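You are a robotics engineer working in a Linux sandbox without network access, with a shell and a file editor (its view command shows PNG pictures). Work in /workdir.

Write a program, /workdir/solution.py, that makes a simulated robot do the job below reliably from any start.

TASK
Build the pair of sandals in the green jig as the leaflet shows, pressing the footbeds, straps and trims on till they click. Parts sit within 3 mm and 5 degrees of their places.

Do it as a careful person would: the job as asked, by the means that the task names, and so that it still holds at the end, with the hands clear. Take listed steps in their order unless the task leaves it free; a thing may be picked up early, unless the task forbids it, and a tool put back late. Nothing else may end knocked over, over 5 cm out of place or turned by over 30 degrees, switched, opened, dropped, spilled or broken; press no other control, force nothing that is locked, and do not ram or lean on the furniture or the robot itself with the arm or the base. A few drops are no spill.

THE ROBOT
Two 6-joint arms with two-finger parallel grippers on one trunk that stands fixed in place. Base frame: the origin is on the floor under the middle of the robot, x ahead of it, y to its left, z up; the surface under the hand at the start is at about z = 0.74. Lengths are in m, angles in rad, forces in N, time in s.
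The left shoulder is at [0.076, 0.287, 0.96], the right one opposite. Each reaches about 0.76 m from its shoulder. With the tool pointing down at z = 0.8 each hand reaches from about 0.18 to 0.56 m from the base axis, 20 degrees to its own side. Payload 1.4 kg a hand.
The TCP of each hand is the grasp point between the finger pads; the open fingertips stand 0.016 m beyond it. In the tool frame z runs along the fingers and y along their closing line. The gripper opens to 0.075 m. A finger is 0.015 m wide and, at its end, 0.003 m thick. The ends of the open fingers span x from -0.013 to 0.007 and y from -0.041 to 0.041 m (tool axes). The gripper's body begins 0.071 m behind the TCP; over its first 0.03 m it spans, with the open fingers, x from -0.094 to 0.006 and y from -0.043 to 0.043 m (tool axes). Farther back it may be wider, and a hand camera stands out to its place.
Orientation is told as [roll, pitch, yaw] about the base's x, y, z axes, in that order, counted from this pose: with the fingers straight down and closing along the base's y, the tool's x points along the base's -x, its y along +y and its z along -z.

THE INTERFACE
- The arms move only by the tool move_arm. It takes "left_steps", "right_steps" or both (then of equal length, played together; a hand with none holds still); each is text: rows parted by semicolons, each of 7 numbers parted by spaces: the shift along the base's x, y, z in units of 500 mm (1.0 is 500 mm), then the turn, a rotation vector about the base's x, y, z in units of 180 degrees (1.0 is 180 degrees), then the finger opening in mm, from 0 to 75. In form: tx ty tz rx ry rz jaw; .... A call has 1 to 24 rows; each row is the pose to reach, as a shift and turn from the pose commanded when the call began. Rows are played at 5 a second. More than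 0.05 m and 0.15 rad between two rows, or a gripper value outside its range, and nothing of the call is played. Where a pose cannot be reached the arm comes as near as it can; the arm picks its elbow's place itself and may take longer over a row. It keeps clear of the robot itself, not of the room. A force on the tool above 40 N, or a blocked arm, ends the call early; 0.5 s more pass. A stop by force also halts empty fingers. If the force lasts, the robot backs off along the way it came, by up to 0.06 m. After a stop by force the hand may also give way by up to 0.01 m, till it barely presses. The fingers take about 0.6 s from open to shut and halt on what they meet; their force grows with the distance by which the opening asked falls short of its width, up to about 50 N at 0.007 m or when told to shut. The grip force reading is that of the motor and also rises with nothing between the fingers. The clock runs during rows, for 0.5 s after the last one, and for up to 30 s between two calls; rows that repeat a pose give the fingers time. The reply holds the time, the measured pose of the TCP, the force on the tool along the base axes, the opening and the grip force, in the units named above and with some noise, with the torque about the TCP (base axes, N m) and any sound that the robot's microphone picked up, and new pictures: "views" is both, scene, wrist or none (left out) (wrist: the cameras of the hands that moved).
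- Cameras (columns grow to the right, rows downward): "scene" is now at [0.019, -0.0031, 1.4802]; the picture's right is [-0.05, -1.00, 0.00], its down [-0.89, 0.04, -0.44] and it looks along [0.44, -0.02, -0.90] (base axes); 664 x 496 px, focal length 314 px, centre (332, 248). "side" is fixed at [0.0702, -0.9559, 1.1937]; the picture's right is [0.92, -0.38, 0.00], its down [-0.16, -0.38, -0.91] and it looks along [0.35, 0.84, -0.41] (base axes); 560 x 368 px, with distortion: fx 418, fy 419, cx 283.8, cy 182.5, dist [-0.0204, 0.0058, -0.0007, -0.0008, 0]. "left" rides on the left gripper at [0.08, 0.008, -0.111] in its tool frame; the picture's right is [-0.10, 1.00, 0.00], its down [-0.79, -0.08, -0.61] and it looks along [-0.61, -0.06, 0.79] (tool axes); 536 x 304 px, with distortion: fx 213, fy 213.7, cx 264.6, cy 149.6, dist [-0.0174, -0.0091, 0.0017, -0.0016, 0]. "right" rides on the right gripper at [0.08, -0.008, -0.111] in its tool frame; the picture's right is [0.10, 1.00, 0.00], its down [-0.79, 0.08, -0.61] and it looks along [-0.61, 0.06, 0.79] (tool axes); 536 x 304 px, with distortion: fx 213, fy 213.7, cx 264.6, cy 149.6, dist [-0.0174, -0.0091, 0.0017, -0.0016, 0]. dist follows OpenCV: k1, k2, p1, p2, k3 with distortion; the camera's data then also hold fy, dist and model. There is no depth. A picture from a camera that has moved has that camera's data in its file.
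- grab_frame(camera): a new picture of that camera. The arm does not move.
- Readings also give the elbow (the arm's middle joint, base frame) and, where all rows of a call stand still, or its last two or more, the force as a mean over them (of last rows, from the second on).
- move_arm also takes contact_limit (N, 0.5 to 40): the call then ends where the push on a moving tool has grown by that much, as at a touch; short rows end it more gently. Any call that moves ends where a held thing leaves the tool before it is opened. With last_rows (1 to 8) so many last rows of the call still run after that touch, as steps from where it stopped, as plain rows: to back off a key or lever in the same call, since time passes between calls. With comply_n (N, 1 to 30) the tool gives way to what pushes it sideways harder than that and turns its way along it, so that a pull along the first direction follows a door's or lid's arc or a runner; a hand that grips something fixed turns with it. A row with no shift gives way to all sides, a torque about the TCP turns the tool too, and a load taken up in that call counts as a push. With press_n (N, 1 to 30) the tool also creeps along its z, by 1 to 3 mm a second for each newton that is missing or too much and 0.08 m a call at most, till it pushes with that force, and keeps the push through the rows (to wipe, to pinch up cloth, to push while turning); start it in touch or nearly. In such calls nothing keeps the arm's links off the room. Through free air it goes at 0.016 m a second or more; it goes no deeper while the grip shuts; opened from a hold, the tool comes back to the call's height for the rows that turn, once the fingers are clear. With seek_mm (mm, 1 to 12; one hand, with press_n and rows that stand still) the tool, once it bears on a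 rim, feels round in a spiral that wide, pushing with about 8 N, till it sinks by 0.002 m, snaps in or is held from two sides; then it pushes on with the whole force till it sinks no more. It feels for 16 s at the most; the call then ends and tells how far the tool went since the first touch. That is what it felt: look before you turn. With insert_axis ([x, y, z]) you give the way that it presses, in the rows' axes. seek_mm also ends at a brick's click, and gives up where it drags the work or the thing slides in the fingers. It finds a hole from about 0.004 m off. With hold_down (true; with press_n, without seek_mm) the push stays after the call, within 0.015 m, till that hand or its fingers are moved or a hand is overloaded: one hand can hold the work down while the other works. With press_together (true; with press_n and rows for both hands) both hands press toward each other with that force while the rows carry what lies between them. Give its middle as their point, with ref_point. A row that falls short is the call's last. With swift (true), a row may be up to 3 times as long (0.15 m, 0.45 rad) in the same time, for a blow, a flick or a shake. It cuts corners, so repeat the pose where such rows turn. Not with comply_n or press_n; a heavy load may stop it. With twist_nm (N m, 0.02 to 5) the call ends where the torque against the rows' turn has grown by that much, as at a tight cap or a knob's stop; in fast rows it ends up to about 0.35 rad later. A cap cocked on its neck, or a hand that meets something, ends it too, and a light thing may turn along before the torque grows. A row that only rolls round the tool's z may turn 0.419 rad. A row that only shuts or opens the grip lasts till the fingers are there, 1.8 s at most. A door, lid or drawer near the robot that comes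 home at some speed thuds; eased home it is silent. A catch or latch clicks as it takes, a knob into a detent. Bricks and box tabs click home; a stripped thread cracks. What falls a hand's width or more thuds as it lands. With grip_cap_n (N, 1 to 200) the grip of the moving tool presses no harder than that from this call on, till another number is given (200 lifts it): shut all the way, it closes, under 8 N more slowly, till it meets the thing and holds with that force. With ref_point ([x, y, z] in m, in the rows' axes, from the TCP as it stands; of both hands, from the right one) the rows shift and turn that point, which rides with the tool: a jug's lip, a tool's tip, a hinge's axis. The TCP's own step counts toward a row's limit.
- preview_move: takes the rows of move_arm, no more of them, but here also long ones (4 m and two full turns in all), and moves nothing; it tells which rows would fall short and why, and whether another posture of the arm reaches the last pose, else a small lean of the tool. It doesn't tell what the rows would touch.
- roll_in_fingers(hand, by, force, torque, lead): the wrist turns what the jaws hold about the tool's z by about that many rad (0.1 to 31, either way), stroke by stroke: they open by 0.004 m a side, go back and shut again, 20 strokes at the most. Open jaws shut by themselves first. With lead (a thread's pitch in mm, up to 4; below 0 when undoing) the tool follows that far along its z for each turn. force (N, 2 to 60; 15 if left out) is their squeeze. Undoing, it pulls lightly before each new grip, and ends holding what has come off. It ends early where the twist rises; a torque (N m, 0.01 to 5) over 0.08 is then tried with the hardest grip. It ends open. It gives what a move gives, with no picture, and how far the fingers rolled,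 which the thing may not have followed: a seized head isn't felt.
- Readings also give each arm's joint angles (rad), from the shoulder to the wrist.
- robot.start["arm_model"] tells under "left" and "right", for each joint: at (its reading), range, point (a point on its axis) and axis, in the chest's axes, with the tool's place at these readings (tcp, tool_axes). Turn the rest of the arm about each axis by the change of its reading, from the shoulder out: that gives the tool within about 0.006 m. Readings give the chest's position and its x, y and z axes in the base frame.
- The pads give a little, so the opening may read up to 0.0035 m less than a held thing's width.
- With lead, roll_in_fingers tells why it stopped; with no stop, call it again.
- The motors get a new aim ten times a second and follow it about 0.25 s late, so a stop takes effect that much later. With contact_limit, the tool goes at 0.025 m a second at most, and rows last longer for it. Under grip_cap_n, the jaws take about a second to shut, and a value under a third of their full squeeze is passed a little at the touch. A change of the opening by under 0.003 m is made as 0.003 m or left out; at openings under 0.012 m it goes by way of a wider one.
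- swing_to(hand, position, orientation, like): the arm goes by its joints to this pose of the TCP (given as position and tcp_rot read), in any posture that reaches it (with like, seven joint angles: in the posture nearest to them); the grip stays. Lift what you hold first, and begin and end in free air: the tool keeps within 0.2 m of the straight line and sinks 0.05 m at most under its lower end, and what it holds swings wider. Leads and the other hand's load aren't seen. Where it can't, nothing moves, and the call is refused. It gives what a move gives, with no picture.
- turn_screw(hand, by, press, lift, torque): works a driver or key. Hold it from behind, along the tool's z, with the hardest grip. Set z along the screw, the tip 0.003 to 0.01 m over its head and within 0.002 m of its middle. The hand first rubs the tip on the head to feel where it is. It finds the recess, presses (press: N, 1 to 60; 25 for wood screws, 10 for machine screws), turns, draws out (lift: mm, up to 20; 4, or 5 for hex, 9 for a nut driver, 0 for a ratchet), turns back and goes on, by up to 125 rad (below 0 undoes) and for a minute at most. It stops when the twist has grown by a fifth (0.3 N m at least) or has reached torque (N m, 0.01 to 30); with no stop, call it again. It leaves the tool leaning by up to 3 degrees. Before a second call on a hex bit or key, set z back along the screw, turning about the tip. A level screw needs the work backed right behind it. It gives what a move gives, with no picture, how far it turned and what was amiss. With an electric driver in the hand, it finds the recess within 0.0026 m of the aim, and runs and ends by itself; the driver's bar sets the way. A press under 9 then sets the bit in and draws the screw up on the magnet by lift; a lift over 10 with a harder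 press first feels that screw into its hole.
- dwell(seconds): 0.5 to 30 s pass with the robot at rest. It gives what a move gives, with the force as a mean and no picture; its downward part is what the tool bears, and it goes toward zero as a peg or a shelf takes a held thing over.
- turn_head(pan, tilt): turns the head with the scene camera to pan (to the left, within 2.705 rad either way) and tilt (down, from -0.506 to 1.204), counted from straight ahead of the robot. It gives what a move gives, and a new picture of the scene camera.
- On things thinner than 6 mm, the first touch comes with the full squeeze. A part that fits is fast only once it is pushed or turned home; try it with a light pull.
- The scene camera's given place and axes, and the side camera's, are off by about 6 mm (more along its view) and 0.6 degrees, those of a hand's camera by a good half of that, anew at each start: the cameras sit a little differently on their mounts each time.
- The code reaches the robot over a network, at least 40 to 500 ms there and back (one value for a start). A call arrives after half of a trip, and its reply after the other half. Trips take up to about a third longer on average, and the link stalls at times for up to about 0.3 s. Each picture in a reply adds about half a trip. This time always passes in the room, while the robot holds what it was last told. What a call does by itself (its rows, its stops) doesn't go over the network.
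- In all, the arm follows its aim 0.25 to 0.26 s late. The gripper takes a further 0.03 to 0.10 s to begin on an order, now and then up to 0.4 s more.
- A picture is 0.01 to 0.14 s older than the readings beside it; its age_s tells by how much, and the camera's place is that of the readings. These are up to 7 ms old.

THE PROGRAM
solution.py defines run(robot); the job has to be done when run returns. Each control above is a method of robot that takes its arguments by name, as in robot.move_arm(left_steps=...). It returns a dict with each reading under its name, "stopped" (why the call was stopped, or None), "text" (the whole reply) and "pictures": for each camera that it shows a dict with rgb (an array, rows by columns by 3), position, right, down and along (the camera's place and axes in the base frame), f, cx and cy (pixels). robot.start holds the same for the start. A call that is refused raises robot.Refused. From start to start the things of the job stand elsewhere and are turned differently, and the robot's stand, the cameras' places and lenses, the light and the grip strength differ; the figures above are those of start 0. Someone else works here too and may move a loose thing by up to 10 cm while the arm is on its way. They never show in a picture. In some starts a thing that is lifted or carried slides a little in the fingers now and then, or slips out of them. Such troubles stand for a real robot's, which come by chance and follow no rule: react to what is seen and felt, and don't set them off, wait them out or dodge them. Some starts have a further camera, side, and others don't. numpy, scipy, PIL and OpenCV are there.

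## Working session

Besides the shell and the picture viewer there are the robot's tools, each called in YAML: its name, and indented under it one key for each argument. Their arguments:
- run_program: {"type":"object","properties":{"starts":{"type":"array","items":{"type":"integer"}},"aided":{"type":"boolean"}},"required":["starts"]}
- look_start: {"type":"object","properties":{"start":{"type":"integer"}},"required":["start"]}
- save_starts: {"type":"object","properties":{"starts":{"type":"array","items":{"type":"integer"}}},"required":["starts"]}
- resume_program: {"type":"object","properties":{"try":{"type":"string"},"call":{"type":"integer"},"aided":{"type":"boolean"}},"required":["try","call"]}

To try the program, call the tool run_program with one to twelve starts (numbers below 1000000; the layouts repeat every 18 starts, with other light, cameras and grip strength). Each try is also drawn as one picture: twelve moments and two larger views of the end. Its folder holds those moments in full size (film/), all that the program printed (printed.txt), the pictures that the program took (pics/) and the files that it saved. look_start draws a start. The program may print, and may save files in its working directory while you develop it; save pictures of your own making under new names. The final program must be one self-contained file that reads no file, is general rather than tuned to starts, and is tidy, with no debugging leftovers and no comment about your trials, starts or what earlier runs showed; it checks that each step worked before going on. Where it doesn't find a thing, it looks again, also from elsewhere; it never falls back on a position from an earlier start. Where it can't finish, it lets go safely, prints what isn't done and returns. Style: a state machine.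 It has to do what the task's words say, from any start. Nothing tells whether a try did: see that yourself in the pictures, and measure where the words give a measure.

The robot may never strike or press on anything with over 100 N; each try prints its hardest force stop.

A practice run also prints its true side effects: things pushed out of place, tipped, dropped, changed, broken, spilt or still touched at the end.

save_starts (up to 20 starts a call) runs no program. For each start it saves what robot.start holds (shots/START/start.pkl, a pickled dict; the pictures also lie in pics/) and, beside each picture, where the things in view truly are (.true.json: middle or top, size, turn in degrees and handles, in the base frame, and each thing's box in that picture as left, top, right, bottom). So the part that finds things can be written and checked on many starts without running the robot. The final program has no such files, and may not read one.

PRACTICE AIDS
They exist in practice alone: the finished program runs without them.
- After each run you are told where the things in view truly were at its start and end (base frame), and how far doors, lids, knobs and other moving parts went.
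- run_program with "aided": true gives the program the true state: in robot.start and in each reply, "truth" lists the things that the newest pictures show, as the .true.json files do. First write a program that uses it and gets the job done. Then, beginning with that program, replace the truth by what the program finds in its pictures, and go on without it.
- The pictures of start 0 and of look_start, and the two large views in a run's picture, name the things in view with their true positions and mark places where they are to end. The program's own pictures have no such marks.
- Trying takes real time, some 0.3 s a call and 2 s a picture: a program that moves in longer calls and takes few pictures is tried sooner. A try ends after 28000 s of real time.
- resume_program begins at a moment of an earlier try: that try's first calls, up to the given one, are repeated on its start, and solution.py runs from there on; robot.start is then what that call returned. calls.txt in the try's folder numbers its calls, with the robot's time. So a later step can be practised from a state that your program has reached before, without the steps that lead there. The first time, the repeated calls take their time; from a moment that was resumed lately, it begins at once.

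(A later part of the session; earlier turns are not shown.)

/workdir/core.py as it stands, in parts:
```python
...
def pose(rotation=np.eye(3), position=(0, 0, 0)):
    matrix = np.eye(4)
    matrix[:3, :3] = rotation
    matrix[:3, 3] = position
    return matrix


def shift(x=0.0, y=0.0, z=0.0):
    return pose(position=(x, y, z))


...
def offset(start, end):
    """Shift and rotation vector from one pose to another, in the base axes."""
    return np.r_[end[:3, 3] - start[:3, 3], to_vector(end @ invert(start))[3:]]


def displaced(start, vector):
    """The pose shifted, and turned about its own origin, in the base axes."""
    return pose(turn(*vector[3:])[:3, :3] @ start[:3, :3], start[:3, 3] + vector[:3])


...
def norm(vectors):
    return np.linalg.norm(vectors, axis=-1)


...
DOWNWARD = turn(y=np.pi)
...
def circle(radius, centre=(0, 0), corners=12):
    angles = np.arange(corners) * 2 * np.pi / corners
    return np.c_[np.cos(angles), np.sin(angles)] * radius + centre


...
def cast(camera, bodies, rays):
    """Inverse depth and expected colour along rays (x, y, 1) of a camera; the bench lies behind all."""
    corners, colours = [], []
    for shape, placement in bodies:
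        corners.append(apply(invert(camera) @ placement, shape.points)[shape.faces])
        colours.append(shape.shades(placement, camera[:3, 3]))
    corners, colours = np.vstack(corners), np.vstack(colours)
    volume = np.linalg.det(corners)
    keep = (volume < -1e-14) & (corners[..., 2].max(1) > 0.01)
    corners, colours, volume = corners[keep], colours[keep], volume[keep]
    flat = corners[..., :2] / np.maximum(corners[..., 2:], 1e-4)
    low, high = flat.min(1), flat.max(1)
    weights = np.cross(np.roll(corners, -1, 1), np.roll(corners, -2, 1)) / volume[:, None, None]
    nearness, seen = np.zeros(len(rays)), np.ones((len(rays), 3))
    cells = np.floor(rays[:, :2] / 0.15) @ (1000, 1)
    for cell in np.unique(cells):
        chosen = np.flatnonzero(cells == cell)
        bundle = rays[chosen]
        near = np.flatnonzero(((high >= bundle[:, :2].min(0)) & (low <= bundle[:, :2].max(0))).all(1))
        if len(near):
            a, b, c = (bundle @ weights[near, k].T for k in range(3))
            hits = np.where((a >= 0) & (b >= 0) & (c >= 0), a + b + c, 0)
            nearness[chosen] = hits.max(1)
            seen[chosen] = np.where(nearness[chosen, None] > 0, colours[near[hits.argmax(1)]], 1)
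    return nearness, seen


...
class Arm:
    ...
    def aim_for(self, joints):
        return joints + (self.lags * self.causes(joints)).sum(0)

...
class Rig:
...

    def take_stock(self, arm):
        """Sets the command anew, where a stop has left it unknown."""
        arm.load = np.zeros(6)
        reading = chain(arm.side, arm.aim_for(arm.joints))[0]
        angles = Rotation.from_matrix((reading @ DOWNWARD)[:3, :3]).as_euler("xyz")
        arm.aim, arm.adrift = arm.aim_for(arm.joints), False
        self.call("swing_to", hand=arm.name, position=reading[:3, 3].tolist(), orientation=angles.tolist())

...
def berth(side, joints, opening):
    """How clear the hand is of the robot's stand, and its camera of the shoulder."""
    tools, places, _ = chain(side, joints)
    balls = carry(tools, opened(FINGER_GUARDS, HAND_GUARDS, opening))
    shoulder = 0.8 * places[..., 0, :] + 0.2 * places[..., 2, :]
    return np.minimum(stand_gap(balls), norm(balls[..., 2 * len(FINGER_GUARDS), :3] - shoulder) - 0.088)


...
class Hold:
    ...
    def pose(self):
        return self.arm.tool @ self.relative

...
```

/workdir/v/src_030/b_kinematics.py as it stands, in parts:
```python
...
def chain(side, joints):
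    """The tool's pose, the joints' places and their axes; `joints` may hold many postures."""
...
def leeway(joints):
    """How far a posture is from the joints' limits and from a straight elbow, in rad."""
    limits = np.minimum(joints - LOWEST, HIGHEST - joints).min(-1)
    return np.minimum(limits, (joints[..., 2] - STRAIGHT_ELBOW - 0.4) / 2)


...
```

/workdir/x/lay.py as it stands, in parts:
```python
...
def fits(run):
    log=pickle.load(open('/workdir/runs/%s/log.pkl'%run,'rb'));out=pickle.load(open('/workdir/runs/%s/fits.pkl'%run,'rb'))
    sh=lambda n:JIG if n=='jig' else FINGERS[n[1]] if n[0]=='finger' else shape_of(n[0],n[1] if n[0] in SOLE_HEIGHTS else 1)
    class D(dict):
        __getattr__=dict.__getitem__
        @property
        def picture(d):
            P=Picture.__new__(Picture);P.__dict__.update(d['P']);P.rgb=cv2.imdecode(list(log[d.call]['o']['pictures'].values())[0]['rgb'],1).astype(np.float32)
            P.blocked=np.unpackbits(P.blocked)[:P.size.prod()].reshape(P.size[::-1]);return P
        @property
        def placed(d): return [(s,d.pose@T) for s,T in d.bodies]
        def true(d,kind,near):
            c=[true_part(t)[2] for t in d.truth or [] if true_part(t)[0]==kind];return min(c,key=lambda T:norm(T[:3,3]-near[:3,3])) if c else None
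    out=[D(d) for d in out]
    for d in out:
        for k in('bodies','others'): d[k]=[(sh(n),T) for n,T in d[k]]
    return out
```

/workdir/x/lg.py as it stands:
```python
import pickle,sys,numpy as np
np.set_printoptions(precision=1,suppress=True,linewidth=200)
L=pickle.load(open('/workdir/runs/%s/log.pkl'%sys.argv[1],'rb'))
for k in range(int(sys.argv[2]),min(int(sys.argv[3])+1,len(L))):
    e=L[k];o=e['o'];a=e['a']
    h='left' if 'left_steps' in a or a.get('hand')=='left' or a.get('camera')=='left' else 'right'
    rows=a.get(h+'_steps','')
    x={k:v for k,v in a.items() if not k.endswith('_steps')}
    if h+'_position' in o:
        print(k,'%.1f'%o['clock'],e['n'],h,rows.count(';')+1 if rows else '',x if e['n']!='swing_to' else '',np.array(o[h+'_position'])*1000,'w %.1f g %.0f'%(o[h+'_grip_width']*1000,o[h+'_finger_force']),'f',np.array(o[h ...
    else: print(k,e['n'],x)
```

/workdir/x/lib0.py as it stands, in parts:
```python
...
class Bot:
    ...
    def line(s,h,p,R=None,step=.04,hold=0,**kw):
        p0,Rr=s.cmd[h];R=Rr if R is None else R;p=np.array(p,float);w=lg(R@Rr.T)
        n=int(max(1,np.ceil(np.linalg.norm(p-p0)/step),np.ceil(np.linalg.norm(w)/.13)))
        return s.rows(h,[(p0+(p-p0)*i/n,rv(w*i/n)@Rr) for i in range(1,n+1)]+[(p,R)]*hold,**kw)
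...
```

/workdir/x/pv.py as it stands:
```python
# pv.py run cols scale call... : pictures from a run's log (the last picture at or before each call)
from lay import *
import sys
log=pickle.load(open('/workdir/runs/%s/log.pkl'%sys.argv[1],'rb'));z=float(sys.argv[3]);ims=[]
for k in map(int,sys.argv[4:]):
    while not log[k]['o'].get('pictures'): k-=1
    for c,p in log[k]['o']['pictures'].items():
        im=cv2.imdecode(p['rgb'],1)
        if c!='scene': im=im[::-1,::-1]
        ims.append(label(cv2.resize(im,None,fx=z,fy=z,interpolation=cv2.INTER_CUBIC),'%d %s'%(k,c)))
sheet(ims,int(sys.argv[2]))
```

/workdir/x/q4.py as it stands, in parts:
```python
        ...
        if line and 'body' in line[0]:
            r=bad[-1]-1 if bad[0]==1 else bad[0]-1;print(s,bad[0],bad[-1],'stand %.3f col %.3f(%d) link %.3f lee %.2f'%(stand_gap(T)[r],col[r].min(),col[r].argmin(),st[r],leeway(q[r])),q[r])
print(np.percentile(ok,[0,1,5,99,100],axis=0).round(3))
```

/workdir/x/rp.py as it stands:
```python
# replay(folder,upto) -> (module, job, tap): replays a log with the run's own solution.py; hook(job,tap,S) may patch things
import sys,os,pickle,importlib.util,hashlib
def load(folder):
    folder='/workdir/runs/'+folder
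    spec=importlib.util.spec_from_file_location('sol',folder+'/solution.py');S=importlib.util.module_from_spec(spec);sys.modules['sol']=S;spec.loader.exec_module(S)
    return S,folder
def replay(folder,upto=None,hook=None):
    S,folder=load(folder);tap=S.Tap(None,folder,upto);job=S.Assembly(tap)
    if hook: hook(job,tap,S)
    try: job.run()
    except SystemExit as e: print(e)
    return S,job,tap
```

```bash
cd /workdir/x && python3 lg.py 030_start3 392 408; grep -v "    fit" ../runs/030_start3/trace.txt | awk '$1>=388 && $1<=425'; echo; python3 lg.py 030_start12 546 560;  awk '$1>=544 && $1<=566' ../runs/030_start12/trace.txt
```

```text
392 719.4 move_arm left 3 {'grip_cap_n': 200} [473.5  76.9 813.2] w 74.9 g 0 f [ 0.9 -0.5  0.1]  
393 721.6 move_arm left 7 {} [474.2  77.9 861.7] w 74.9 g 0 f [-2.2  1.1 -0.7]  
394 grab_frame {'camera': 'left'}
395 727.7 move_arm left 19 {} [234.1 498.5 823.6] w 17.5 g 0 f [-0.7 -0.5  1.3]  
396 grab_frame {'camera': 'left'}
397 729.6 move_arm left 2 {} [232.4 494.  786. ] w 17.5 g 0 f [ 0.4 -1.1  0.4]  
398 730.6 move_arm left 1 {} [233.  493.7 786.2] w 17.5 g 0 f [-1.1 -0.7 -0.2]  
399 731.5 move_arm left 1 {} [235.5 495.5 788. ] w 17.5 g 0 f [0.1 0.2 0.3]  
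400 grab_frame {'camera': 'left'}
401 733.5 move_arm left 4 {} [232.6 497.4 769.6] w 17.5 g 0 f [-0.3 -0.3 -0.3]  
402 735.1 move_arm left 3 {'grip_cap_n': 10} [231.7 496.2 769.7] w 2.7 g 25 f [ 0.1 -0.7 -0.8] stopped in row 2 (left hand): the force on the tool passed its limit at 40 N (the readings are from after the stop); the commanded pose is now the measured one 
403 736.2 swing_to left   [232.5 496.8 769.6] w 2.7 g 25 f [0.2 0.8 0.2]  
404 737.8 move_arm left 4 {} [234.4 498.7 801.4] w 2.7 g 24 f [ 0.8  2.4 -1.2]  
405 742.5 move_arm left 13 {} [200.9 471.5 815.4] w 16.8 g 0 f [ 0.1 -0.1 -0.3]  
406 745.9 move_arm left 13 {} [235.5 492.  818.9] w 16.8 g 0 f [-0.3 -0.2  0.5]  
407 grab_frame {'camera': 'left'}
408 747.6 move_arm left 2 {} [235.1 496.1 786. ] w 16.8 g 0 f [ 1.  -0.5  0.5]  
 388  712s     bear_down 11 snaps 0 [-1.1 -0.4  0.7 -1.7 -0.8 -2.6] f [-4.2  2.2  5.1]
 389  714s     bear_down 16 snaps 0 [-1.  -0.1  1.1 -3.6 -0.8 -0.5] f [-0.1  1.3  5.1]
 390  717s     bear_down 22 snaps 1 [-0.7  0.3 -0.2 -2.1  2.5 -0.3] f [-3.2  1.   5.4]
 391  718s     bear_down 1 snaps 1 [ 0.2 -0.3  0.2 -1.3  3.2 -1.2] f [ 0.2 -1.3  1.2]
 391  718s press snaps 1 cpu 0
 393  722s release  cpu 0
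 394  722s verify [ 0.2  0.2  0.3  4.1 -5.7 10. ] cpu 0
 394  722s search missing  cpu 0
 394  722s choose ankle side 1 arm 1 at [267.8 518.1 751. ] tilt 15 rss 274 cpu 1
 396  728s approach  cpu 0
 401  734s     nudge [-0.3  0.2 -1.2  0.8 -3.7 -1.2]
 402  735s !! take the left arm was stopped: stopped in row 2 (left hand): the force on the tool passed its limit at 40 N (the readings are from after the stop); the commanded pose is now the measured one
 402  735s take  cpu 0
 404  738s recover  cpu 0
 404  738s search missing  cpu 0
 404  738s choose ankle side 1 arm 1 at [267.4 518.4 751.1] tilt 0 rss 277 cpu 1
 407  746s approach  cpu 0
 410  749s     nudge [ 0.1 -0.3 -0.3 -1.5 -1.6 -0.4]
 412  753s take  cpu 0
 413  755s lift  cpu 0
 414  755s inspect pass w=3.9 cpu 1

546 877.1 move_arm left 2 {} [298.3 -88.6 823.5] w 60.5 g 45 f [ 0.7 -2.4  1.7]  
547 878.5 move_arm left 3 {'grip_cap_n': 200} [298.1 -88.5 823.2] w 74.4 g 0 f [-0.8  0.6  0.3]  
548 880.5 move_arm left 7 {} [299.4 -86.3 871.8] w 74.4 g 0 f [-2.6  2.9 -2.2]  
549 grab_frame {'camera': 'left'}
550 887.4 move_arm left 21 {} [259.5 427.6 822.1] w 16.7 g 0 f [-0.3 -0.1  0.7]  
551 grab_frame {'camera': 'left'}
552 888.8 move_arm left 2 {} [255.6 427.3 783.9] w 16.7 g 0 f [ 0.  -0.2  1.2]  
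553 889.6 move_arm left 1 {} [255.8 428.9 785.1] w 16.7 g 0 f [ 0.2  0.3 -1.5]  
554 grab_frame {'camera': 'left'}
555 891.2 move_arm left 4 {} [257.6 428.8 769.6] w 16.7 g 0 f [-0.1  0.4  2.1]  
556 893.2 move_arm left 3 {'grip_cap_n': 10} [259.1 429.1 769.6] w 2.8 g 13 f [ 0.1  0.4 -0.2] stopped in row 3 (left hand): the force on the tool passed its limit at 40 N (the readings are from after the stop); the commanded pose is now the measured one 
557 894.0 swing_to left   [258.7 429.6 769.4] w 2.8 g 13 f [-1.5 -0.9  1.8]  
558 895.4 move_arm left 4 {} [258.3 429.5 799.5] w 2.8 g 13 f [ 0.4 -0.7 -2.3]  
559 898.6 move_arm left 6 {} [259.4 423.6 820.5] w 16.7 g 0 f [-0.3  0.4  1.8]  
560 grab_frame {'camera': 'left'}
 544  874s     bear_down 16 snaps 0 [0.3 0.3 2.  1.5 1.3 1.5] f [ 0.9 -1.8  6.3]
 545  876s     bear_down 22 snaps 1 [ 0.1  1.2 -0.2  9.1  1.5  1.5] f [ 0.9 -0.2  5.4]
 546  877s     bear_down 1 snaps 1 [ 0.1  1.2 -0.2  7.5  1.5 -0.2] f [ 0.7 -2.4  1.7]
 546  877s press snaps 1 cpu 0
 548  880s release  cpu 0
 549  880s     fit locate 0.79 1010 [-0.3  0.1  0.1  0.7  0.3  0.2]
 549  880s     fit find_in_place 0.67 479 [ 0.1 -0.1 -0.  -2.3 -1.6  0.9]
 549  880s verify [ 0.7  0.3 -0.4 -1.2 10.2 -3.3] cpu 1
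 549  880s search missing  cpu 0
 549  880s choose ankle side 1 arm 1 at [225.9 439.  751. ] tilt 15 rss 381 cpu 1
 551  887s approach  cpu 0
 554  890s     fit find_lying 0.82 744 [-0.8  0.1 -0.3  3.  -1.6  9. ]
 555  891s     nudge [ 0.3  0.5 -0.4 -4.2 -4.6  2.4]
 556  893s !! take the left arm was stopped: stopped in row 3 (left hand): the force on the tool passed its limit at 40 N (the readings are from after the stop); the commanded pose is now the measured one
 556  893s take  cpu 0
 558  895s recover  cpu 0
 558  895s search missing  cpu 0
 558  895s choose ankle side 1 arm 1 at [228.7 441.6 751.1] tilt 42 rss 381 cpu 1
 560  899s approach  cpu 0
 563  901s     fit find_lying 0.79 737 [-0.5 -0.4 -0.1 12.2 -1.8  6.6]
 564  902s     nudge [ 0.3 -0.3 -0.6 -0.1 -0.8 -4. ]
 566  905s take  cpu 0
```

```bash
cd /workdir/x && python3 lg.py 030_start12 402 426; awk '$1>=400 && $1<=440' ../runs/030_start12/trace.txt; python3 pv.py 030_start12 3 1 409 415 421
```

```text
402 652.7 move_arm right 8 {} [424.2  25.2 808.9] w 63.2 g 50 f [-1.4 -1.2  5.2]  ['heard: snap']
403 653.6 move_arm right 2 {} [424.5  25.6 810.1] w 63.2 g 50 f [1.5 1.4 1.2]  
404 655.0 move_arm right 3 {'grip_cap_n': 200} [423.6  24.6 809.5] w 75.0 g 0 f [-1.2 -1.2  0.1]  
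405 657.0 move_arm right 7 {} [423.8  24.2 857.5] w 75.0 g 0 f [-0.8  0.7 -0.4]  
406 grab_frame {'camera': 'right'}
407 661.9 move_arm right 13 {} [ 439.2 -363.1 1009.2] w 17.4 g 0 f [ 0.3 -0.3  0.3]  
408 665.1 move_arm right 13 {} [ 209.8 -447.4  829.1] w 17.4 g 0 f [ 1.4 -2.1 -0.4]  
409 grab_frame {'camera': 'right'}
410 666.8 move_arm right 2 {} [ 210.4 -446.6  794.7] w 17.4 g 0 f [-0.5 -0.3 -1.5]  
411 667.5 move_arm right 1 {} [ 210.  -448.   794.9] w 17.4 g 0 f [ 0.7 -0.7 -1. ]  
412 grab_frame {'camera': 'right'}
413 668.9 move_arm right 3 {} [ 210.8 -448.6  778.4] w 17.4 g 0 f [-1.8  2.5  0.5]  
414 670.8 move_arm right 3 {'grip_cap_n': 10} [ 210.3 -448.4  778.8] w 4.3 g 12 f [ 0.6 -0.9  1. ]  
415 672.0 move_arm right 3 {'grip_cap_n': 200} [ 210.3 -448.6  779.1] w 3.7 g 51 f [-0.4  1.   0.8]  
416 673.8 move_arm right 6 {} [ 211.4 -447.8  817.6] w 4.7 g 51 f [-0.3  2.8 -9. ]  
417 grab_frame {'camera': 'right'}
418 675.7 move_arm right 24 {} [ 210.2 -452.   845.6] w 0.0 g 39 f [ 0.1  0.9 -0.5] stopped in row 4 (right hand): the held thing left the tool; the commanded pose is now the measured one 
419 676.5 swing_to right   [ 210.8 -453.7  849.4] w 0.0 g 39 f [ 0.1  0.7 -0.6]  
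420 677.9 move_arm right 4 {} [ 211.3 -453.7  883.3] w 0.0 g 40 f [-0.8 -0.3 -0.8]  
421 679.3 move_arm right 3 {'grip_cap_n': 200} [ 211.3 -453.7  883.2] w 17.0 g 0 f [-0.6 -0.1  0. ]  
422 681.2 move_arm right 7 {} [ 211.9 -453.2  937.6] w 17.0 g 0 f [ 0.4 -0.4 -0.3]  
423 685.2 move_arm right 14 {} [ 220.6 -438.1  886.6] w 74.4 g 0 f [ 0.9 -0.6  0.4]  
424 grab_frame {'camera': 'right'}
425 693.4 move_arm right 18 {} [ 197.5 -484.2  824.8] w 16.7 g 0 f [0.6 1.3 1.2]  
426 grab_frame {'camera': 'right'}
 400  649s     bear_down 11 snaps 0 [-1.3  0.2  1.7 -5.4 -2.7 -3.2] f [-2.3 -1.5  4.7]
 401  650s     bear_down 16 snaps 0 [-1.3  0.2  1.6 -7.3 -0.6 -0.8] f [-2.1 -1.   6. ]
 402  653s     bear_down 22 snaps 1 [-1.2  0.5  0.7 -5.4 -0.8  1.6] f [-1.4 -1.2  5.2]
 403  654s     bear_down 1 snaps 1 [-0.9  0.9  0.8 -0.2 -3.1  2.7] f [1.5 1.4 1.2]
 403  654s press snaps 1 cpu 0
 405  657s release  cpu 0
 406  657s     fit locate 0.76 425 [ 0.5 -0.1  0.  -4.2  1.5  1. ]
 406  657s     fit find_in_place 0.73 376 [-0.1 -0.1  0.  -3.9  3.6  0.2]
 406  657s verify [ -0.1  -0.4   0.1 -10.3   7.1  -2. ] cpu 0
 406  657s search missing  cpu 0
 406  657s choose instep side -1 arm -1 at [ 190.2 -449.3  753.1] tilt 15 rss 381 cpu 1
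 409  665s approach  cpu 1
 412  668s     fit find_lying 0.79 527 [-0.7  0.   0.3  1.9 -1.   2.7]
 413  669s     nudge [ 0.1  1.1 -0.9  6.2  2.3  4.7]
 415  672s take  cpu 0
 416  674s lift  cpu 0
 417  674s     fit find 0.50 512 [ -1.   -4.9  -0.9 -39.3  21.7 -88.4]
 417  674s     fit find 0.57 473 [ -0.2  -0.1  -0.3 -14.9  23.1  13.3]
 418  676s !! inspect the right arm was stopped: stopped in row 4 (right hand): the held thing left the tool; the commanded pose is now the measured one
 418  676s inspect fit w=0.0 cpu 1
 420  678s recover  cpu 0
 422  681s !! inspect the instep is not held as it should be
 422  681s inspect  cpu 0
 422  681s recover  cpu 0
 424  685s search missing  cpu 3
 424  685s search missing  cpu 0
 424  685s choose instep side -1 arm -1 at [ 174.5 -477.1  753.1] tilt 0 rss 381 cpu 1
 426  693s approach  cpu 1
 428  695s     fit find_lying 0.83 566 [-0.3 -0.1  0.5  5.4 -2.8  0.5]
 429  696s     nudge [ 0.  -0.3 -1.1  1.3 -2.8 -2.2]
 431  700s take  cpu 0
 432  702s lift  cpu 0
 433  702s     fit find 0.83 561 [ -2.2  -4.5   0.1 -92.4  13.3   8.6]
 433  702s inspect pass w=3.4 cpu 1
 435  707s     fit find 0.82 548 [ -2.   -4.1   0.1 -73.4  15.8  14.5]
 438  715s     fit hand_over 0.53 617 [-0.  -0.1 -0.1 -3.7 -1.1  1.6]
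 440  716s     fit hand_over 0.77 852 [ 0.4  0.3  0.2  0.3 -4.   1.7]
```

View /workdir/v/a.png

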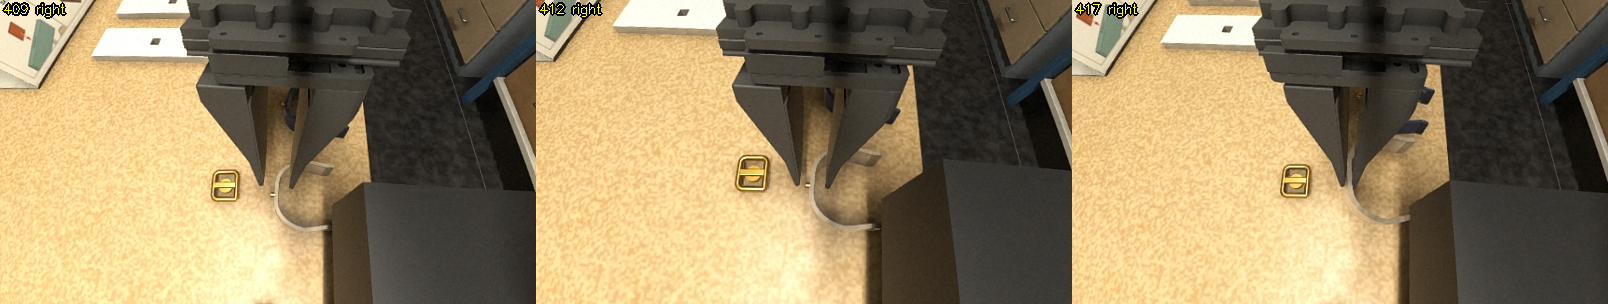

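```bash
cd /workdir/x && cat > fs.py <<'E'
from rp import *
import numpy as np
np.set_printoptions(precision=0,suppress=True,linewidth=200)
def hook(job,tap,S):
    f=job.rig.arrive
    def g(arm):
        d=arm.aim-arm.aim_for(arm.joints)
        if abs(d).max()>.03: print(len(tap.log)-1,arm.name,'q',arm.joints*1000,'d',d*1000,'off',S.offset(S.chain(arm.side,arm.aim)[0],S.chain(arm.side,arm.aim_for(arm.joints))[0])*1000,'berth %.1f'%(S.berth(arm.side,arm.aim,arm.jaw or arm.opening)*1000),'lee %.2f'%S.leeway(arm.aim),flush=True)
        return f(arm)
    job.rig.arrive=g
replay(sys.argv[1],int(sys.argv[2]),hook)
E
OMP_NUM_THREADS=1 python3 fs.py 030_start11 1800; cat ../src/b_kinematics.py; grep -h -i "hardest" ../runs/030_start*/*.txt | head
```

```text
Setback: the cork does not go into its place in this grasp
308 left q [ 318.3 1177.1 -901.5 1261.6 -337.5 1449.7] d [ -0.7 -25.3  51.4 -34.6   7.7  -5.2] off [ 1.3 -0.5  0.5 -9.3  4.  -4.4] berth 326.2 lee 0.04
Setback: the left arm fell short of its aim
431 right q [ 409.6  910.8 -485.9  495.8 -222.9  369.4] d [  3.   18.7 -32.8  22.   -3.5   7.7] off [-1.3 -2.2  1.2  0.9 -6.3  5.1] berth 286.2 lee 0.21
Setback: the buckle does not go into its place in this grasp
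Setback: the buckle does not go into its place in this grasp
Setback: the dome is not where it was seen
Setback: the buckle does not go into its place in this grasp
1069 right q [1015.3 1030.6 -491.   247.5 -277.1  357.6] d [ -4.4 -16.7  43.2 -16.5   7.    1. ] off [  2.    6.2   4.2   5.4 -10.    0.1] berth 105.8 lee 0.24
Setback: the buckle does not go into its place in this grasp
1208 left q [-553.7  915.7 -675.3  777.2  326.3 -414.7] d [ -1.8  12.3 -31.1  19.   -0.6  -0.3] off [-1.   2.  -2.1  0.5 -0.4  1.8] berth 259.2 lee 0.11
Setback: the dome does not go into its place in this grasp
Setback: the dome is not where it was seen
Setback: the dome does not go into its place in this grasp
Setback: the dome does not go into its place in this grasp
1414 right q [ 430.3  942.3 -857.1 1473.4 -183.6 1849.7] d [ -1.8  25.  -41.6  73.4  -1.4  -5. ] off [  9.5   5.6   1.7  25.2 -51.9  -3.1] berth 285.8 lee -0.01
Setback: the right arm fell short of its aim
1418 right q [194.9 601.8 181.6 536.8 -44.1 850.3] d [  5.7  -3.4 -26.3  45.4  -7.5   3. ] off [  1.   -1.1  -6.3   9.4 -14.   -1. ] berth 195.2 lee 0.55
1421 right q [203.7 619.5 174.6 519.2 -34.9 854.2] d [ -1.2 -17.2 -16.8  37.4  -3.1  -1.1] off [ 0.1  1.1 -9.8  3.9 -2.7  0.9] berth 199.1 lee 0.54
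Setback: there is no way to go on with the dome
1442 right q [  545.7   785.9  -555.4  1301.8    11.1 -1775.1] d [  1.   20.7 -38.4  11.8   6.2   1.5] off [-3.5 -3.9 -0.5 -8.4  1.8  0.3] berth 251.1 lee 0.16
1459 right q [  538.9   791.2  -605.7  1340.7    16.5 -1776.5] d [  1.2  17.2 -34.1  12.9   4.4  -1.1] off [-2.6 -3.1 -1.  -5.8  1.2 -2.6] berth 261.1 lee 0.13
1461 right q [ 371.2  308.2  672.2   44.   108.7 -116.8] d [ 11.9 -24.8  34.7  -5.5 -13.3  11.9] off [ 9.4  0.7  0.6  6.9 -3.3  5.1] berth 103.0 lee 0.80
1486 right q [-1352.4   250.9  -142.9  1410.8     1.8   -34.4] d [ 13.3  45.4 -54.7   6.3 -10.4  12.9] off [-5.4 11.   0.5  5.1 -8.6  0.3] berth 162.5 lee 0.07
Setback: the right arm fell short of its aim
1489 right q [-1335.9   260.5  -114.2  1370.2    -7.8   -22.9] d [  2.   36.8 -83.1  47.   -0.8   1.4] off [-2.3  7.1 -9.1 -0.5 -0.9 -0.5] berth 162.2 lee 0.07
Setback: the right arm fell short of its aim
1492 right q [-1334.8   258.3  -158.2  1414.6    -7.7   -22.8] d [ -0.3  39.1 -39.    2.7  -0.9   2.3] off [-2.1  9.1  2.5 -2.5 -1.4  2.6] berth 162.2 lee 0.07
Setback: the dome does not go into its place in this grasp
Setback: the dome does not go into its place in this grasp
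Setback: there is no way to go on with the dome
Setback: there is no way to go on with the dome
Setback: the dome is not held as it should be
Setback: the dome does not go into its place in this grasp
1776 right q [ 590.5  805.1 -615.4  934.2  349.5 -607.6] d [  0.4  48.6 -56.1  13.7  -2.4  -4.6] off [-6.4 -3.9  7.9  6.  -1.6 -3.2] berth 279.1 lee 0.12
Setback: the right arm fell short of its aim
1780 right q [ -86.6  356.5  690.5 -275.  -116.9  182.4] d [ -2.6  36.7  18.4 -53.9   1.7  -6. ] off [ 1.   1.  13.3  3.  -2.2 -2.8] berth 159.1 lee 0.79
Setback: the right arm fell short of its aim
1784 right q [  -87.6   884.7  -342.7   887.    760.6 -1379. ] d [ -3.   35.8  13.6 -40.2   9.9 -12.9] off [-1.3  0.2 18.6 -8.5  0.4 -7.5] berth 319.3 lee 0.29
log ends


# ---------------------------------------------------------------- the arm's geometry

LINKS = np.array([(0.06, 0.3, 0.96), (0.02, 0, 0), (0, 0, 0.264), (0.245, 0, 0.06), (0.074, 0, 0), (0, 0, 0)])
JOINT_AXES = np.eye(3)[[2, 1, 1, 1, 2, 0]]
FLANGE = pose([[0, 0, 1], [0, 1, 0], [-1, 0, 0]], (0.1663, 0, -0.044))
LOWEST = np.array([-2.58, -1.536, -1.536, -1.536, -1.35, -2.059])
HIGHEST = np.array([2.58, 2.059, 1.483, 1.536, 1.35, 2.059])
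STRAIGHT_ELBOW = np.arctan2(0.06, 0.245) - np.pi / 2
MASSES = np.array([1.47, 0.98, 0.47, 0.4, 0.7])
STIFFNESS = np.array([80, 80, 80, 10, 10, 10])
DOWNWARD = turn(y=np.pi)


def chain(side, joints):
    """The tool's pose, the joints' places and their axes; `joints` may hold many postures."""
    joints = np.asarray(joints)
    frame = np.broadcast_to(np.eye(4), (*joints.shape[:-1], 4, 4))
    places, axes = [], []
    for link, axis, angle in zip(LINKS * (1, side, 1), JOINT_AXES, np.moveaxis(joints, -1, 0)):
        cross = np.pad(np.cross(np.eye(3), axis), (0, 1))
        sine, cosine = np.sin(angle)[..., None, None], np.cos(angle)[..., None, None]
        frame = frame @ (shift(*link) + sine * cross + (1 - cosine) * (cross @ cross))
        places.append(frame[..., :3, 3])
        axes.append(frame[..., :3, :3] @ axis)
    return frame @ FLANGE, np.stack(places, -2), np.stack(axes, -2)


def solve(side, tool):
    """The joint angles for one or many poses of the tool; out of reach, the elbow is straight."""
    frame = tool @ invert(FLANGE)
    x, y, z = np.moveaxis(frame[..., :3, 3] - LINKS[0] * (1, side, 1), -1, 0)
    azimuth = np.arctan2(y, x)
    cosine, sine = np.cos(azimuth)[..., None], np.sin(azimuth)[..., None]
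    outward = cosine * frame[..., 0, :3] + sine * frame[..., 1, :3]
    sideways = cosine * frame[..., 1, :3] - sine * frame[..., 0, :3]
    pitch = np.arctan2(-frame[..., 2, 0], outward[..., 0])
    reach = np.hypot(x, y) - LINKS[1, 0] - LINKS[4, 0] * np.cos(pitch)
    rise = z + LINKS[4, 0] * np.sin(pitch)
    upper, lower = norm(LINKS[2:4])
    bend = np.arccos(np.clip((reach ** 2 + rise ** 2 - upper ** 2 - lower ** 2) / (2 * upper * lower), -1, 1))
    shoulder = np.arctan2(reach, rise) - np.arctan2(lower * np.sin(bend), upper + lower * np.cos(bend))
    elbow = bend + STRAIGHT_ELBOW
    return np.stack([azimuth, shoulder, elbow, pitch - shoulder - elbow, np.arcsin(np.clip(sideways[..., 0], -1, 1)),
                     np.arctan2(-sideways[..., 2], sideways[..., 1])], -1)


def leeway(joints):
    """How far a posture is from the joints' limits and from a straight elbow, in rad."""
    limits = np.minimum(joints - LOWEST, HIGHEST - joints).min(-1)
    return np.minimum(limits, (joints[..., 2] - STRAIGHT_ELBOW - 0.4) / 2)


def screws(side, joints):
    """Shift of the base origin and turn that each joint gives the hand, as columns."""
    _, places, axes = chain(side, joints)
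    return np.c_[np.cross(places, axes), axes].T


def torques(side, joints, point, force):
    """What a force at a point does about each joint."""
    return np.r_[force, np.cross(point, force)] @ screws(side, joints)


def weight_torques(side, joints):
    tool, places, axes = chain(side, joints)
    centres = np.vstack([(places[1:5] + places[2:]) / 2, apply(tool, (-0.035, 0, -0.1))])
    moments = np.cross(centres[None] - places[:, None], (0, 0, -9.81)) * MASSES[:, None]
    return np.triu(np.einsum("jkc,jc->jk", moments, axes), -1).sum(1)
```

```bash
cd /workdir/x && cat > fs2.py <<'E'
from rp import *
import numpy as np
np.set_printoptions(precision=1,suppress=True,linewidth=200)
R=[(1408,1424),(1484,1494),(1772,1790)]
def hook(job,tap,S):
    def show(arm,n):
        k=len(tap.log)-1
        if any(a<=k<=b for a,b in R):
            A=S.chain(arm.side,arm.aim)[0];M=S.chain(arm.side,arm.joints)[0];E=S.chain(arm.side,arm.aim_for(arm.joints))[0]
            print(k,n,'aim',A[:3,3]*1000,'meas-aim',S.offset(A,M)*1000,'expected',S.offset(E,M)*1000,'lee %.2f'%S.leeway(arm.aim),tap.log[-1]['o']['text'].split('\n')[0][:150],flush=True)
    for n in('play','take_stock'):
        def g(arm,*a,f=getattr(job.rig,n),n=n,**k):
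            try: return f(arm,*a,**k)
            finally: show(arm,n)
        setattr(job.rig,n,g)
replay(sys.argv[1],int(sys.argv[2]),hook)
E
OMP_NUM_THREADS=1 python3 fs2.py 030_start11 1800 | grep -v Setback; python3 - <<'E'
import pickle
L=pickle.load(open('/workdir/runs/030_start11/log.pkl','rb'))
for k in (1414,1415,1777): print(L[k]['n'],L[k]['a'] if k!=1414 else '',L[k]['o']['text'][:900],'\n')
E
```

```text
1408 play aim [498.9 -86.9 894. ] meas-aim [-0.8  0.1 -4.4 -6.9  9.   3.4] expected [-0.3  1.1 -2.  -5.7  1.9  1.2] lee 0.17 clock: 2466.5
1410 play aim [498.1 -89.9 879.6] meas-aim [ 1.5  0.6  1.6  3.6 -7.   6.7] expected [ 0.2  1.6 -0.   1.5 -3.6  2.9] lee 0.10 clock: 2469.0
1411 play aim [496.8 -89.8 878. ] meas-aim [-0.2  0.4  1.1 -2.8 -0.1  7.1] expected [ 0.9  1.1  0.7  2.6 -5.3  4.7] lee 0.11 clock: 2470.1
1412 play aim [499.2 -88.6 881.9] meas-aim [ 0.6 -0.3 -1.3 -2.4  4.3  1.1] expected [-1.4  0.2 -0.9 -6.7  4.6  7.1] lee 0.11 clock: 2471.2
1414 play aim [497.2 -87.9 906.7] meas-aim [ 10.6   5.8   2.4  24.7 -56.2   0.5] expected [ 1.1  0.3  0.7 -0.6 -4.3  3.6] lee -0.01 clock: 2473.4
1415 take_stock aim [506.7 -82.4 908.4] meas-aim [ 2.  -0.1 -0.8  1.7 -6.   1.9] expected [ 0.2  0.1  0.1 -3.6  0.3  4. ] lee 0.04 clock: 2474.5
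1416 play aim [508.2 -83.3 937. ] meas-aim [ 15.1   6.6 -10.2  30.9 -72.5   1.6] expected [-0.8  0.   0.5 -4.6  1.6  4.8] lee -0.12 clock: 2475.9
1418 play aim [ 463.1 -193.5  814.9] meas-aim [ 1.2 -0.5 -8.9  4.8 -5.4 -1.4] expected [ 0.2  0.6 -2.6 -4.6  8.7 -0.4] lee 0.55 clock: 2480.7
1419 play aim [ 462.6 -190.1  763. ] meas-aim [ 1.  -1.8 -3.1  6.2 -8.  -1.4] expected [ 0.1 -0.7 -1.   3.9  0.1  0.5] lee 0.57 clock: 2482.9
1420 play aim [ 462.6 -190.1  763. ] meas-aim [  4.5   1.4  -2.1  21.2 -16.    1.8] expected [-1.6 -1.6 -2.2 -0.4  4.1  0.1] lee 0.57 clock: 2484.7
1421 play aim [ 468.7 -187.4  818.5] meas-aim [ -1.6  -0.6 -17.    2.2   7.3   1.2] expected [-1.6 -1.7 -7.2 -1.7  9.9  0.2] lee 0.54 clock: 2487.0
1422 play aim [ 440.6 -284.1  882.9] meas-aim [ -1.6   0.4 -16.5  -0.2   8.1  -2.2] expected [ -1.2   0.2 -11.    1.8  14.6  -0.7] lee 0.50 clock: 2490.2
1424 play aim [ 465.3 -192.   818.8] meas-aim [ -0.1  -1.4 -11.8  -0.4  -3.8   1. ] expected [ -2.2  -1.1 -10.   -0.    2.1   1.5] lee 0.41 clock: 2494.3
1484 play aim [332.2  26.5 831.8] meas-aim [ -1.9  -2.7 -17.2  -7.5   8.   -2.2] expected [ -0.6  -1.4 -16.7  -8.8   8.7  -4.5] lee 0.74 clock: 2579.1
1486 play aim [ 127.8 -597.4 1023.3] meas-aim [ -3.1   0.2 -16.6  13.4  -8.8   3. ] expected [  2.3 -10.8 -17.1   8.3  -0.2   2.7] lee 0.07 clock: 2585.9
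1487 take_stock aim [ 122.4 -586.4 1023.8] meas-aim [ 0.6 -0.3 -2.6  3.9  0.7  4.6] expected [  2.2 -11.6 -16.5   8.1  -0.2   1.6] lee 0.07 clock: 2587.0
1488 play aim [ 121.9 -573.9 1064. ] meas-aim [  0.4  -4.8 -24.8  -2.6  -4.5  -1. ] expected [  2.1 -12.7 -16.1   7.7   0.7   0.6] lee -0.10 clock: 2588.4
1489 play aim [ 130.4 -598.3 1018. ] meas-aim [ -0.9  -2.  -21.6  -2.3  -3.4  -0.1] expected [  1.3  -9.  -12.5  -1.8  -2.5   0.4] lee 0.07 clock: 2590.2
1490 take_stock aim [ 128.2 -591.3 1008.9] meas-aim [-0.4 -0.3 -2.8  3.6 -3.2  0.5] expected [  1.7 -11.1 -16.7   7.    0.6   0.4] lee 0.12 clock: 2591.2
1491 play aim [ 126.4 -579.5 1049.2] meas-aim [ -0.4  -0.6 -14.3   6.6   0.9   1.3] expected [  2.2 -12.5 -16.4   7.8   0.6   0.3] lee -0.05 clock: 2593.0
1492 play aim [ 129.8 -598.5 1018. ] meas-aim [-0.3 -0.3 -9.9 -4.2 -4.   1.8] expected [  1.8  -9.4 -12.4  -1.8  -2.6  -0.8] lee 0.07 clock: 2594.8
1493 play aim [336.1  29.9 806.2] meas-aim [ 0.1 -1.4  2.  -0.4  1.7 -6.1] expected [-0.1  0.3  3.2 -3.1 -1.1 -2.1] lee 0.65 clock: 2600.6
1772 play aim [ 329.5 -465.3  771. ] meas-aim [ -0.1  -0.4 -10.6   1.4  -4.    1.6] expected [ 0.1  0.1 -9.8 -0.5 -6.1 -3.1] lee 0.61 clock: 3044.6
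1774 play aim [ 328.9 -464.6  825.3] meas-aim [ -1.7   0.9 -14.    8.5   2.7   3.1] expected [ -0.2   0.3 -14.6   7.    3.3  -4. ] lee 0.61 clock: 3047.2
1776 play aim [484.7  25.7 934.3] meas-aim [-0.6 -1.3 -9.6  8.3 -2.   2.1] expected [  5.7   2.5 -17.5   2.3  -0.4   5.3] lee 0.12 clock: 3052.6
1777 take_stock aim [478.4  21.9 942.2] meas-aim [ 0.8  0.1 -5.4 -1.5  4.3  0.4] expected [  6.1   2.8 -23.4  -4.5   9.6   5.3] lee 0.15 clock: 3053.8
1778 play aim [472.   17.5 983.5] meas-aim [ 0.6 -0.5  2.   8.1 -4.4 -1.5] expected [  8.4   4.7 -22.7  -4.4   9.4   5.8] lee 0.05 clock: 3055.7
1780 play aim [ 487.3 -350.   828.2] meas-aim [-1.4  1.5 -1.4  2.8 12.   5.5] expected [ -2.4   0.5 -14.7  -0.2  14.2   8.3] lee 0.79 clock: 3061.9
1781 take_stock aim [ 488.3 -349.   841.5] meas-aim [-1.8  0.7 -3.8  0.4 11.8  9.8] expected [ -2.5   0.4 -15.6  -0.7  12.3   7.4] lee 0.80 clock: 3063.0
1782 play aim [ 487.4 -348.2  883.8] meas-aim [-1.5  1.1 -4.4 -1.1 13.3  4.5] expected [ -0.4  -0.4 -16.2  -0.4  12.6   6.6] lee 0.77 clock: 3064.9
1784 play aim [ 553.5 -259.6  827.7] meas-aim [ 0.4 -0.1  1.4 -7.3 -1.6 -6.9] expected [  1.7  -0.3 -17.2   1.3  -2.1   0.6] lee 0.29 clock: 3071.9
1786 play aim [ 553.  -259.7  778.6] meas-aim [  1.4   0.9   2.9 -10.    0.2  -5.2] expected [ 1.6 -0.7 -8.2 -4.5 -3.1 -5.1] lee 0.32 clock: 3073.9
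1787 play aim [ 552.4 -260.4  760.4] meas-aim [-0.7 -0.2  1.1 -8.5  0.4 -0.4] expected [ 2.2  0.4 -3.  -7.6 -5.  -4.2] lee 0.32 clock: 3075.8
1788 play aim [ 552.4 -260.4  760.4] meas-aim [ 0.1  0.9  0.5 -3.3  0.7  1. ] expected [ 0.8  0.4 -4.4 -7.4 -2.  -4.5] lee 0.32 clock: 3077.5
1789 play aim [ 551.8 -259.4  821.4] meas-aim [-0.8  1.2 -4.8 -2.3  6.7 -1.5] expected [  0.8   0.2 -10.   -6.7   5.2  -4.9] lee 0.30 clock: 3079.8
1790 play aim [ 551.9 -246.8  819.2] meas-aim [-0.8 -0.9 -4.   0.8  8.7  0.4] expected [ 0.3  0.5 -5.2 -0.7  2.7 -1.8] lee 0.50 clock: 3083.6
log ends
move_arm  clock: 2473.4
left_position: [0.1111, 0.5978, 1.0048]
left_tcp_rot: [0.03, 0.009, 1.281]
left_contact_force: [0.5, -0.4, -0.6]
left_moment: [0.0, -0.03, 0.0]
left_grip_width: 0.0316
left_finger_force: 0.0
left_joint angles: [-1.372, 0.297, 0.0, 1.388, 1.464, 1.6, -0.091]
left_elbow: [0.0789, 0.395, 1.212]
right_position: [0.5078, -0.0821, 0.9091]
right_tcp_rot: [0.063, -0.173, -1.426]
right_contact_force: [-6.8, -3.1, -2.3]
right_moment: [0.08, -0.2, 0.01]
right_grip_width: 0.0149
right_finger_force: 59.2
right_joint angles: [0.429, 0.942, 0.0, 0.714, 1.473, 1.754, 1.85]
right_elbow: [0.2721, -0.2032, 1.115]
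right joints allow a turn about the tool's z of: [0.175, 0.0]
chest position: [-0.0002, 0.0001, 0.96]
chest axes: [[1.0, 0.0, 0.0], [0.0, 1.0, 0.0], [0.0, 0.0, 1.0]]
head pan, tilt: [0.0, 1.002] 

swing_to {'hand': 'right', 'position': [0.5067487561112105, -0.08236303388549339, 0.9083774409316275], 'orientation': [0.05874069130320303, -0.17178730421554, -1.4288724394143268]} clock: 2474.5
left_position: [0.1111, 0.5978, 1.0048]
left_tcp_rot: [0.03, 0.009, 1.281]
left_contact_force: [-0.7, 0.1, 0.2]
left_moment: [0.0, 0.0, 0.02]
left_grip_width: 0.0316
left_finger_force: 0.0
left_joint angles: [-1.372, 0.297, 0.0, 1.388, 1.464, 1.6, -0.091]
left_elbow: [0.0789, 0.395, 1.212]
right_position: [0.5087, -0.0825, 0.9076]
right_tcp_rot: [0.065, -0.171, -1.428]
right_contact_force: [-5.0, -2.7, -2.0]
right_moment: [0.02, -0.06, 0.01]
right_grip_width: 0.0149
right_finger_force: 58.9
right_joint angles: [0.428, 0.944, 0.0, 0.717, 1.468, 1.752, 1.85]
right_elbow: [0.273, -0.203, 1.1152]
chest position: [-0.0002, 0.0001, 0.96]
chest axes: [[1.0, 0.0, 0.0], [0.0, 1.0, 0.0], [0.0, 0.0, 1.0]]
head pan, tilt: [0.0, 1.002] 

swing_to {'hand': 'right', 'position': [0.47836038838826683, 0.021872317984296417, 0.9421953129779491], 'orientation': [0.007691047974218046, -0.5576919366232176, 1.2708596410789539]} clock: 3053.8
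left_position: [0.1108, 0.6005, 1.0059]
left_tcp_rot: [0.029, 0.005, 1.281]
left_contact_force: [-0.5, -0.6, 0.7]
left_moment: [0.02, 0.01, -0.01]
left_grip_width: 0.0318
left_finger_force: 0.1
left_joint angles: [-1.374, 0.305, 0.0, 1.37, 1.47, 1.6, -0.093]
left_elbow: [0.0789, 0.3969, 1.212]
right_position: [0.4792, 0.022, 0.9368]
right_tcp_rot: [0.012, -0.555, 1.269]
right_contact_force: [4.0, 1.8, 0.5]
right_moment: [0.01, -0.01, 0.03]
right_grip_width: 0.0145
right_finger_force: 58.5
right_joint angles: [0.592, 0.785, 0.0, 0.941, 0.974, 1.223, -0.6]
right_elbow: [0.2311, -0.185, 1.1468]
chest position: [-0.0002, 0.0001, 0.96]
chest axes: [[1.0, 0.0, 0.0], [0.0, 1.0, 0.0], [0.0, 0.0, 1.0]]
head pan, tilt: [0.0, 1.002] 
```

```bash
cd /workdir/x && cat > fs3.py <<'E'
from lay import *
import sys
np.set_printoptions(precision=1,suppress=True,linewidth=200)
L=pickle.load(open('/workdir/runs/%s/log.pkl'%sys.argv[1],'rb'))
def meas(o,h): return shift(*o[h+'_position'])@pose(Rotation.from_euler('xyz',o[h+'_tcp_rot']).as_matrix())@DOWNWARD
W=np.full((900,1600,3),255,np.uint8)
for hi,h in enumerate(('left','right')):
    C=meas(L[0]['o'],h);n=0
    for k,e in enumerate(L[1:],1):
        a,o=e['a'],e['o']
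        if e['n']=='swing_to' and a['hand']==h: C=shift(*a['position'])@pose(Rotation.from_euler('xyz',a['orientation']).as_matrix())@DOWNWARD;cv2.line(W,(int(k*1600/len(L)),450*hi),(int(k*1600/len(L)),450*hi+450),(200,200,200))
        elif h+'_steps' in a:
            r=np.array(a[h+'_steps'].split(';')[-1].split(),float);C=displaced(C,r[:6]*np.repeat((.5,np.pi),3))
            if 'commanded pose' in o['text']: C=meas(o,h)
            d=offset(C,meas(o,h))*1000
            if norm(o[h+'_contact_force'])<4:
                for c,col in enumerate(((255,0,0),(0,160,0),(0,0,255))): cv2.circle(W,(int(k*1600/len(L)),int(450*hi+225-d[c]*8)),2,col,-1)
    for v in(-20,-10,0,10,20): cv2.line(W,(0,450*hi+225-v*8),(1600,450*hi+225-v*8),(0,0,0) if v==0 else (200,200,200))
for k in range(0,len(L),100): cv2.putText(W,str(k),(int(k*1600/len(L)),450),0,.4,(0,0,0))
cv2.imwrite('/workdir/v/a.png',W[...,::-1])
E
python3 fs3.py 030_start11
```

```text
(no output)
```

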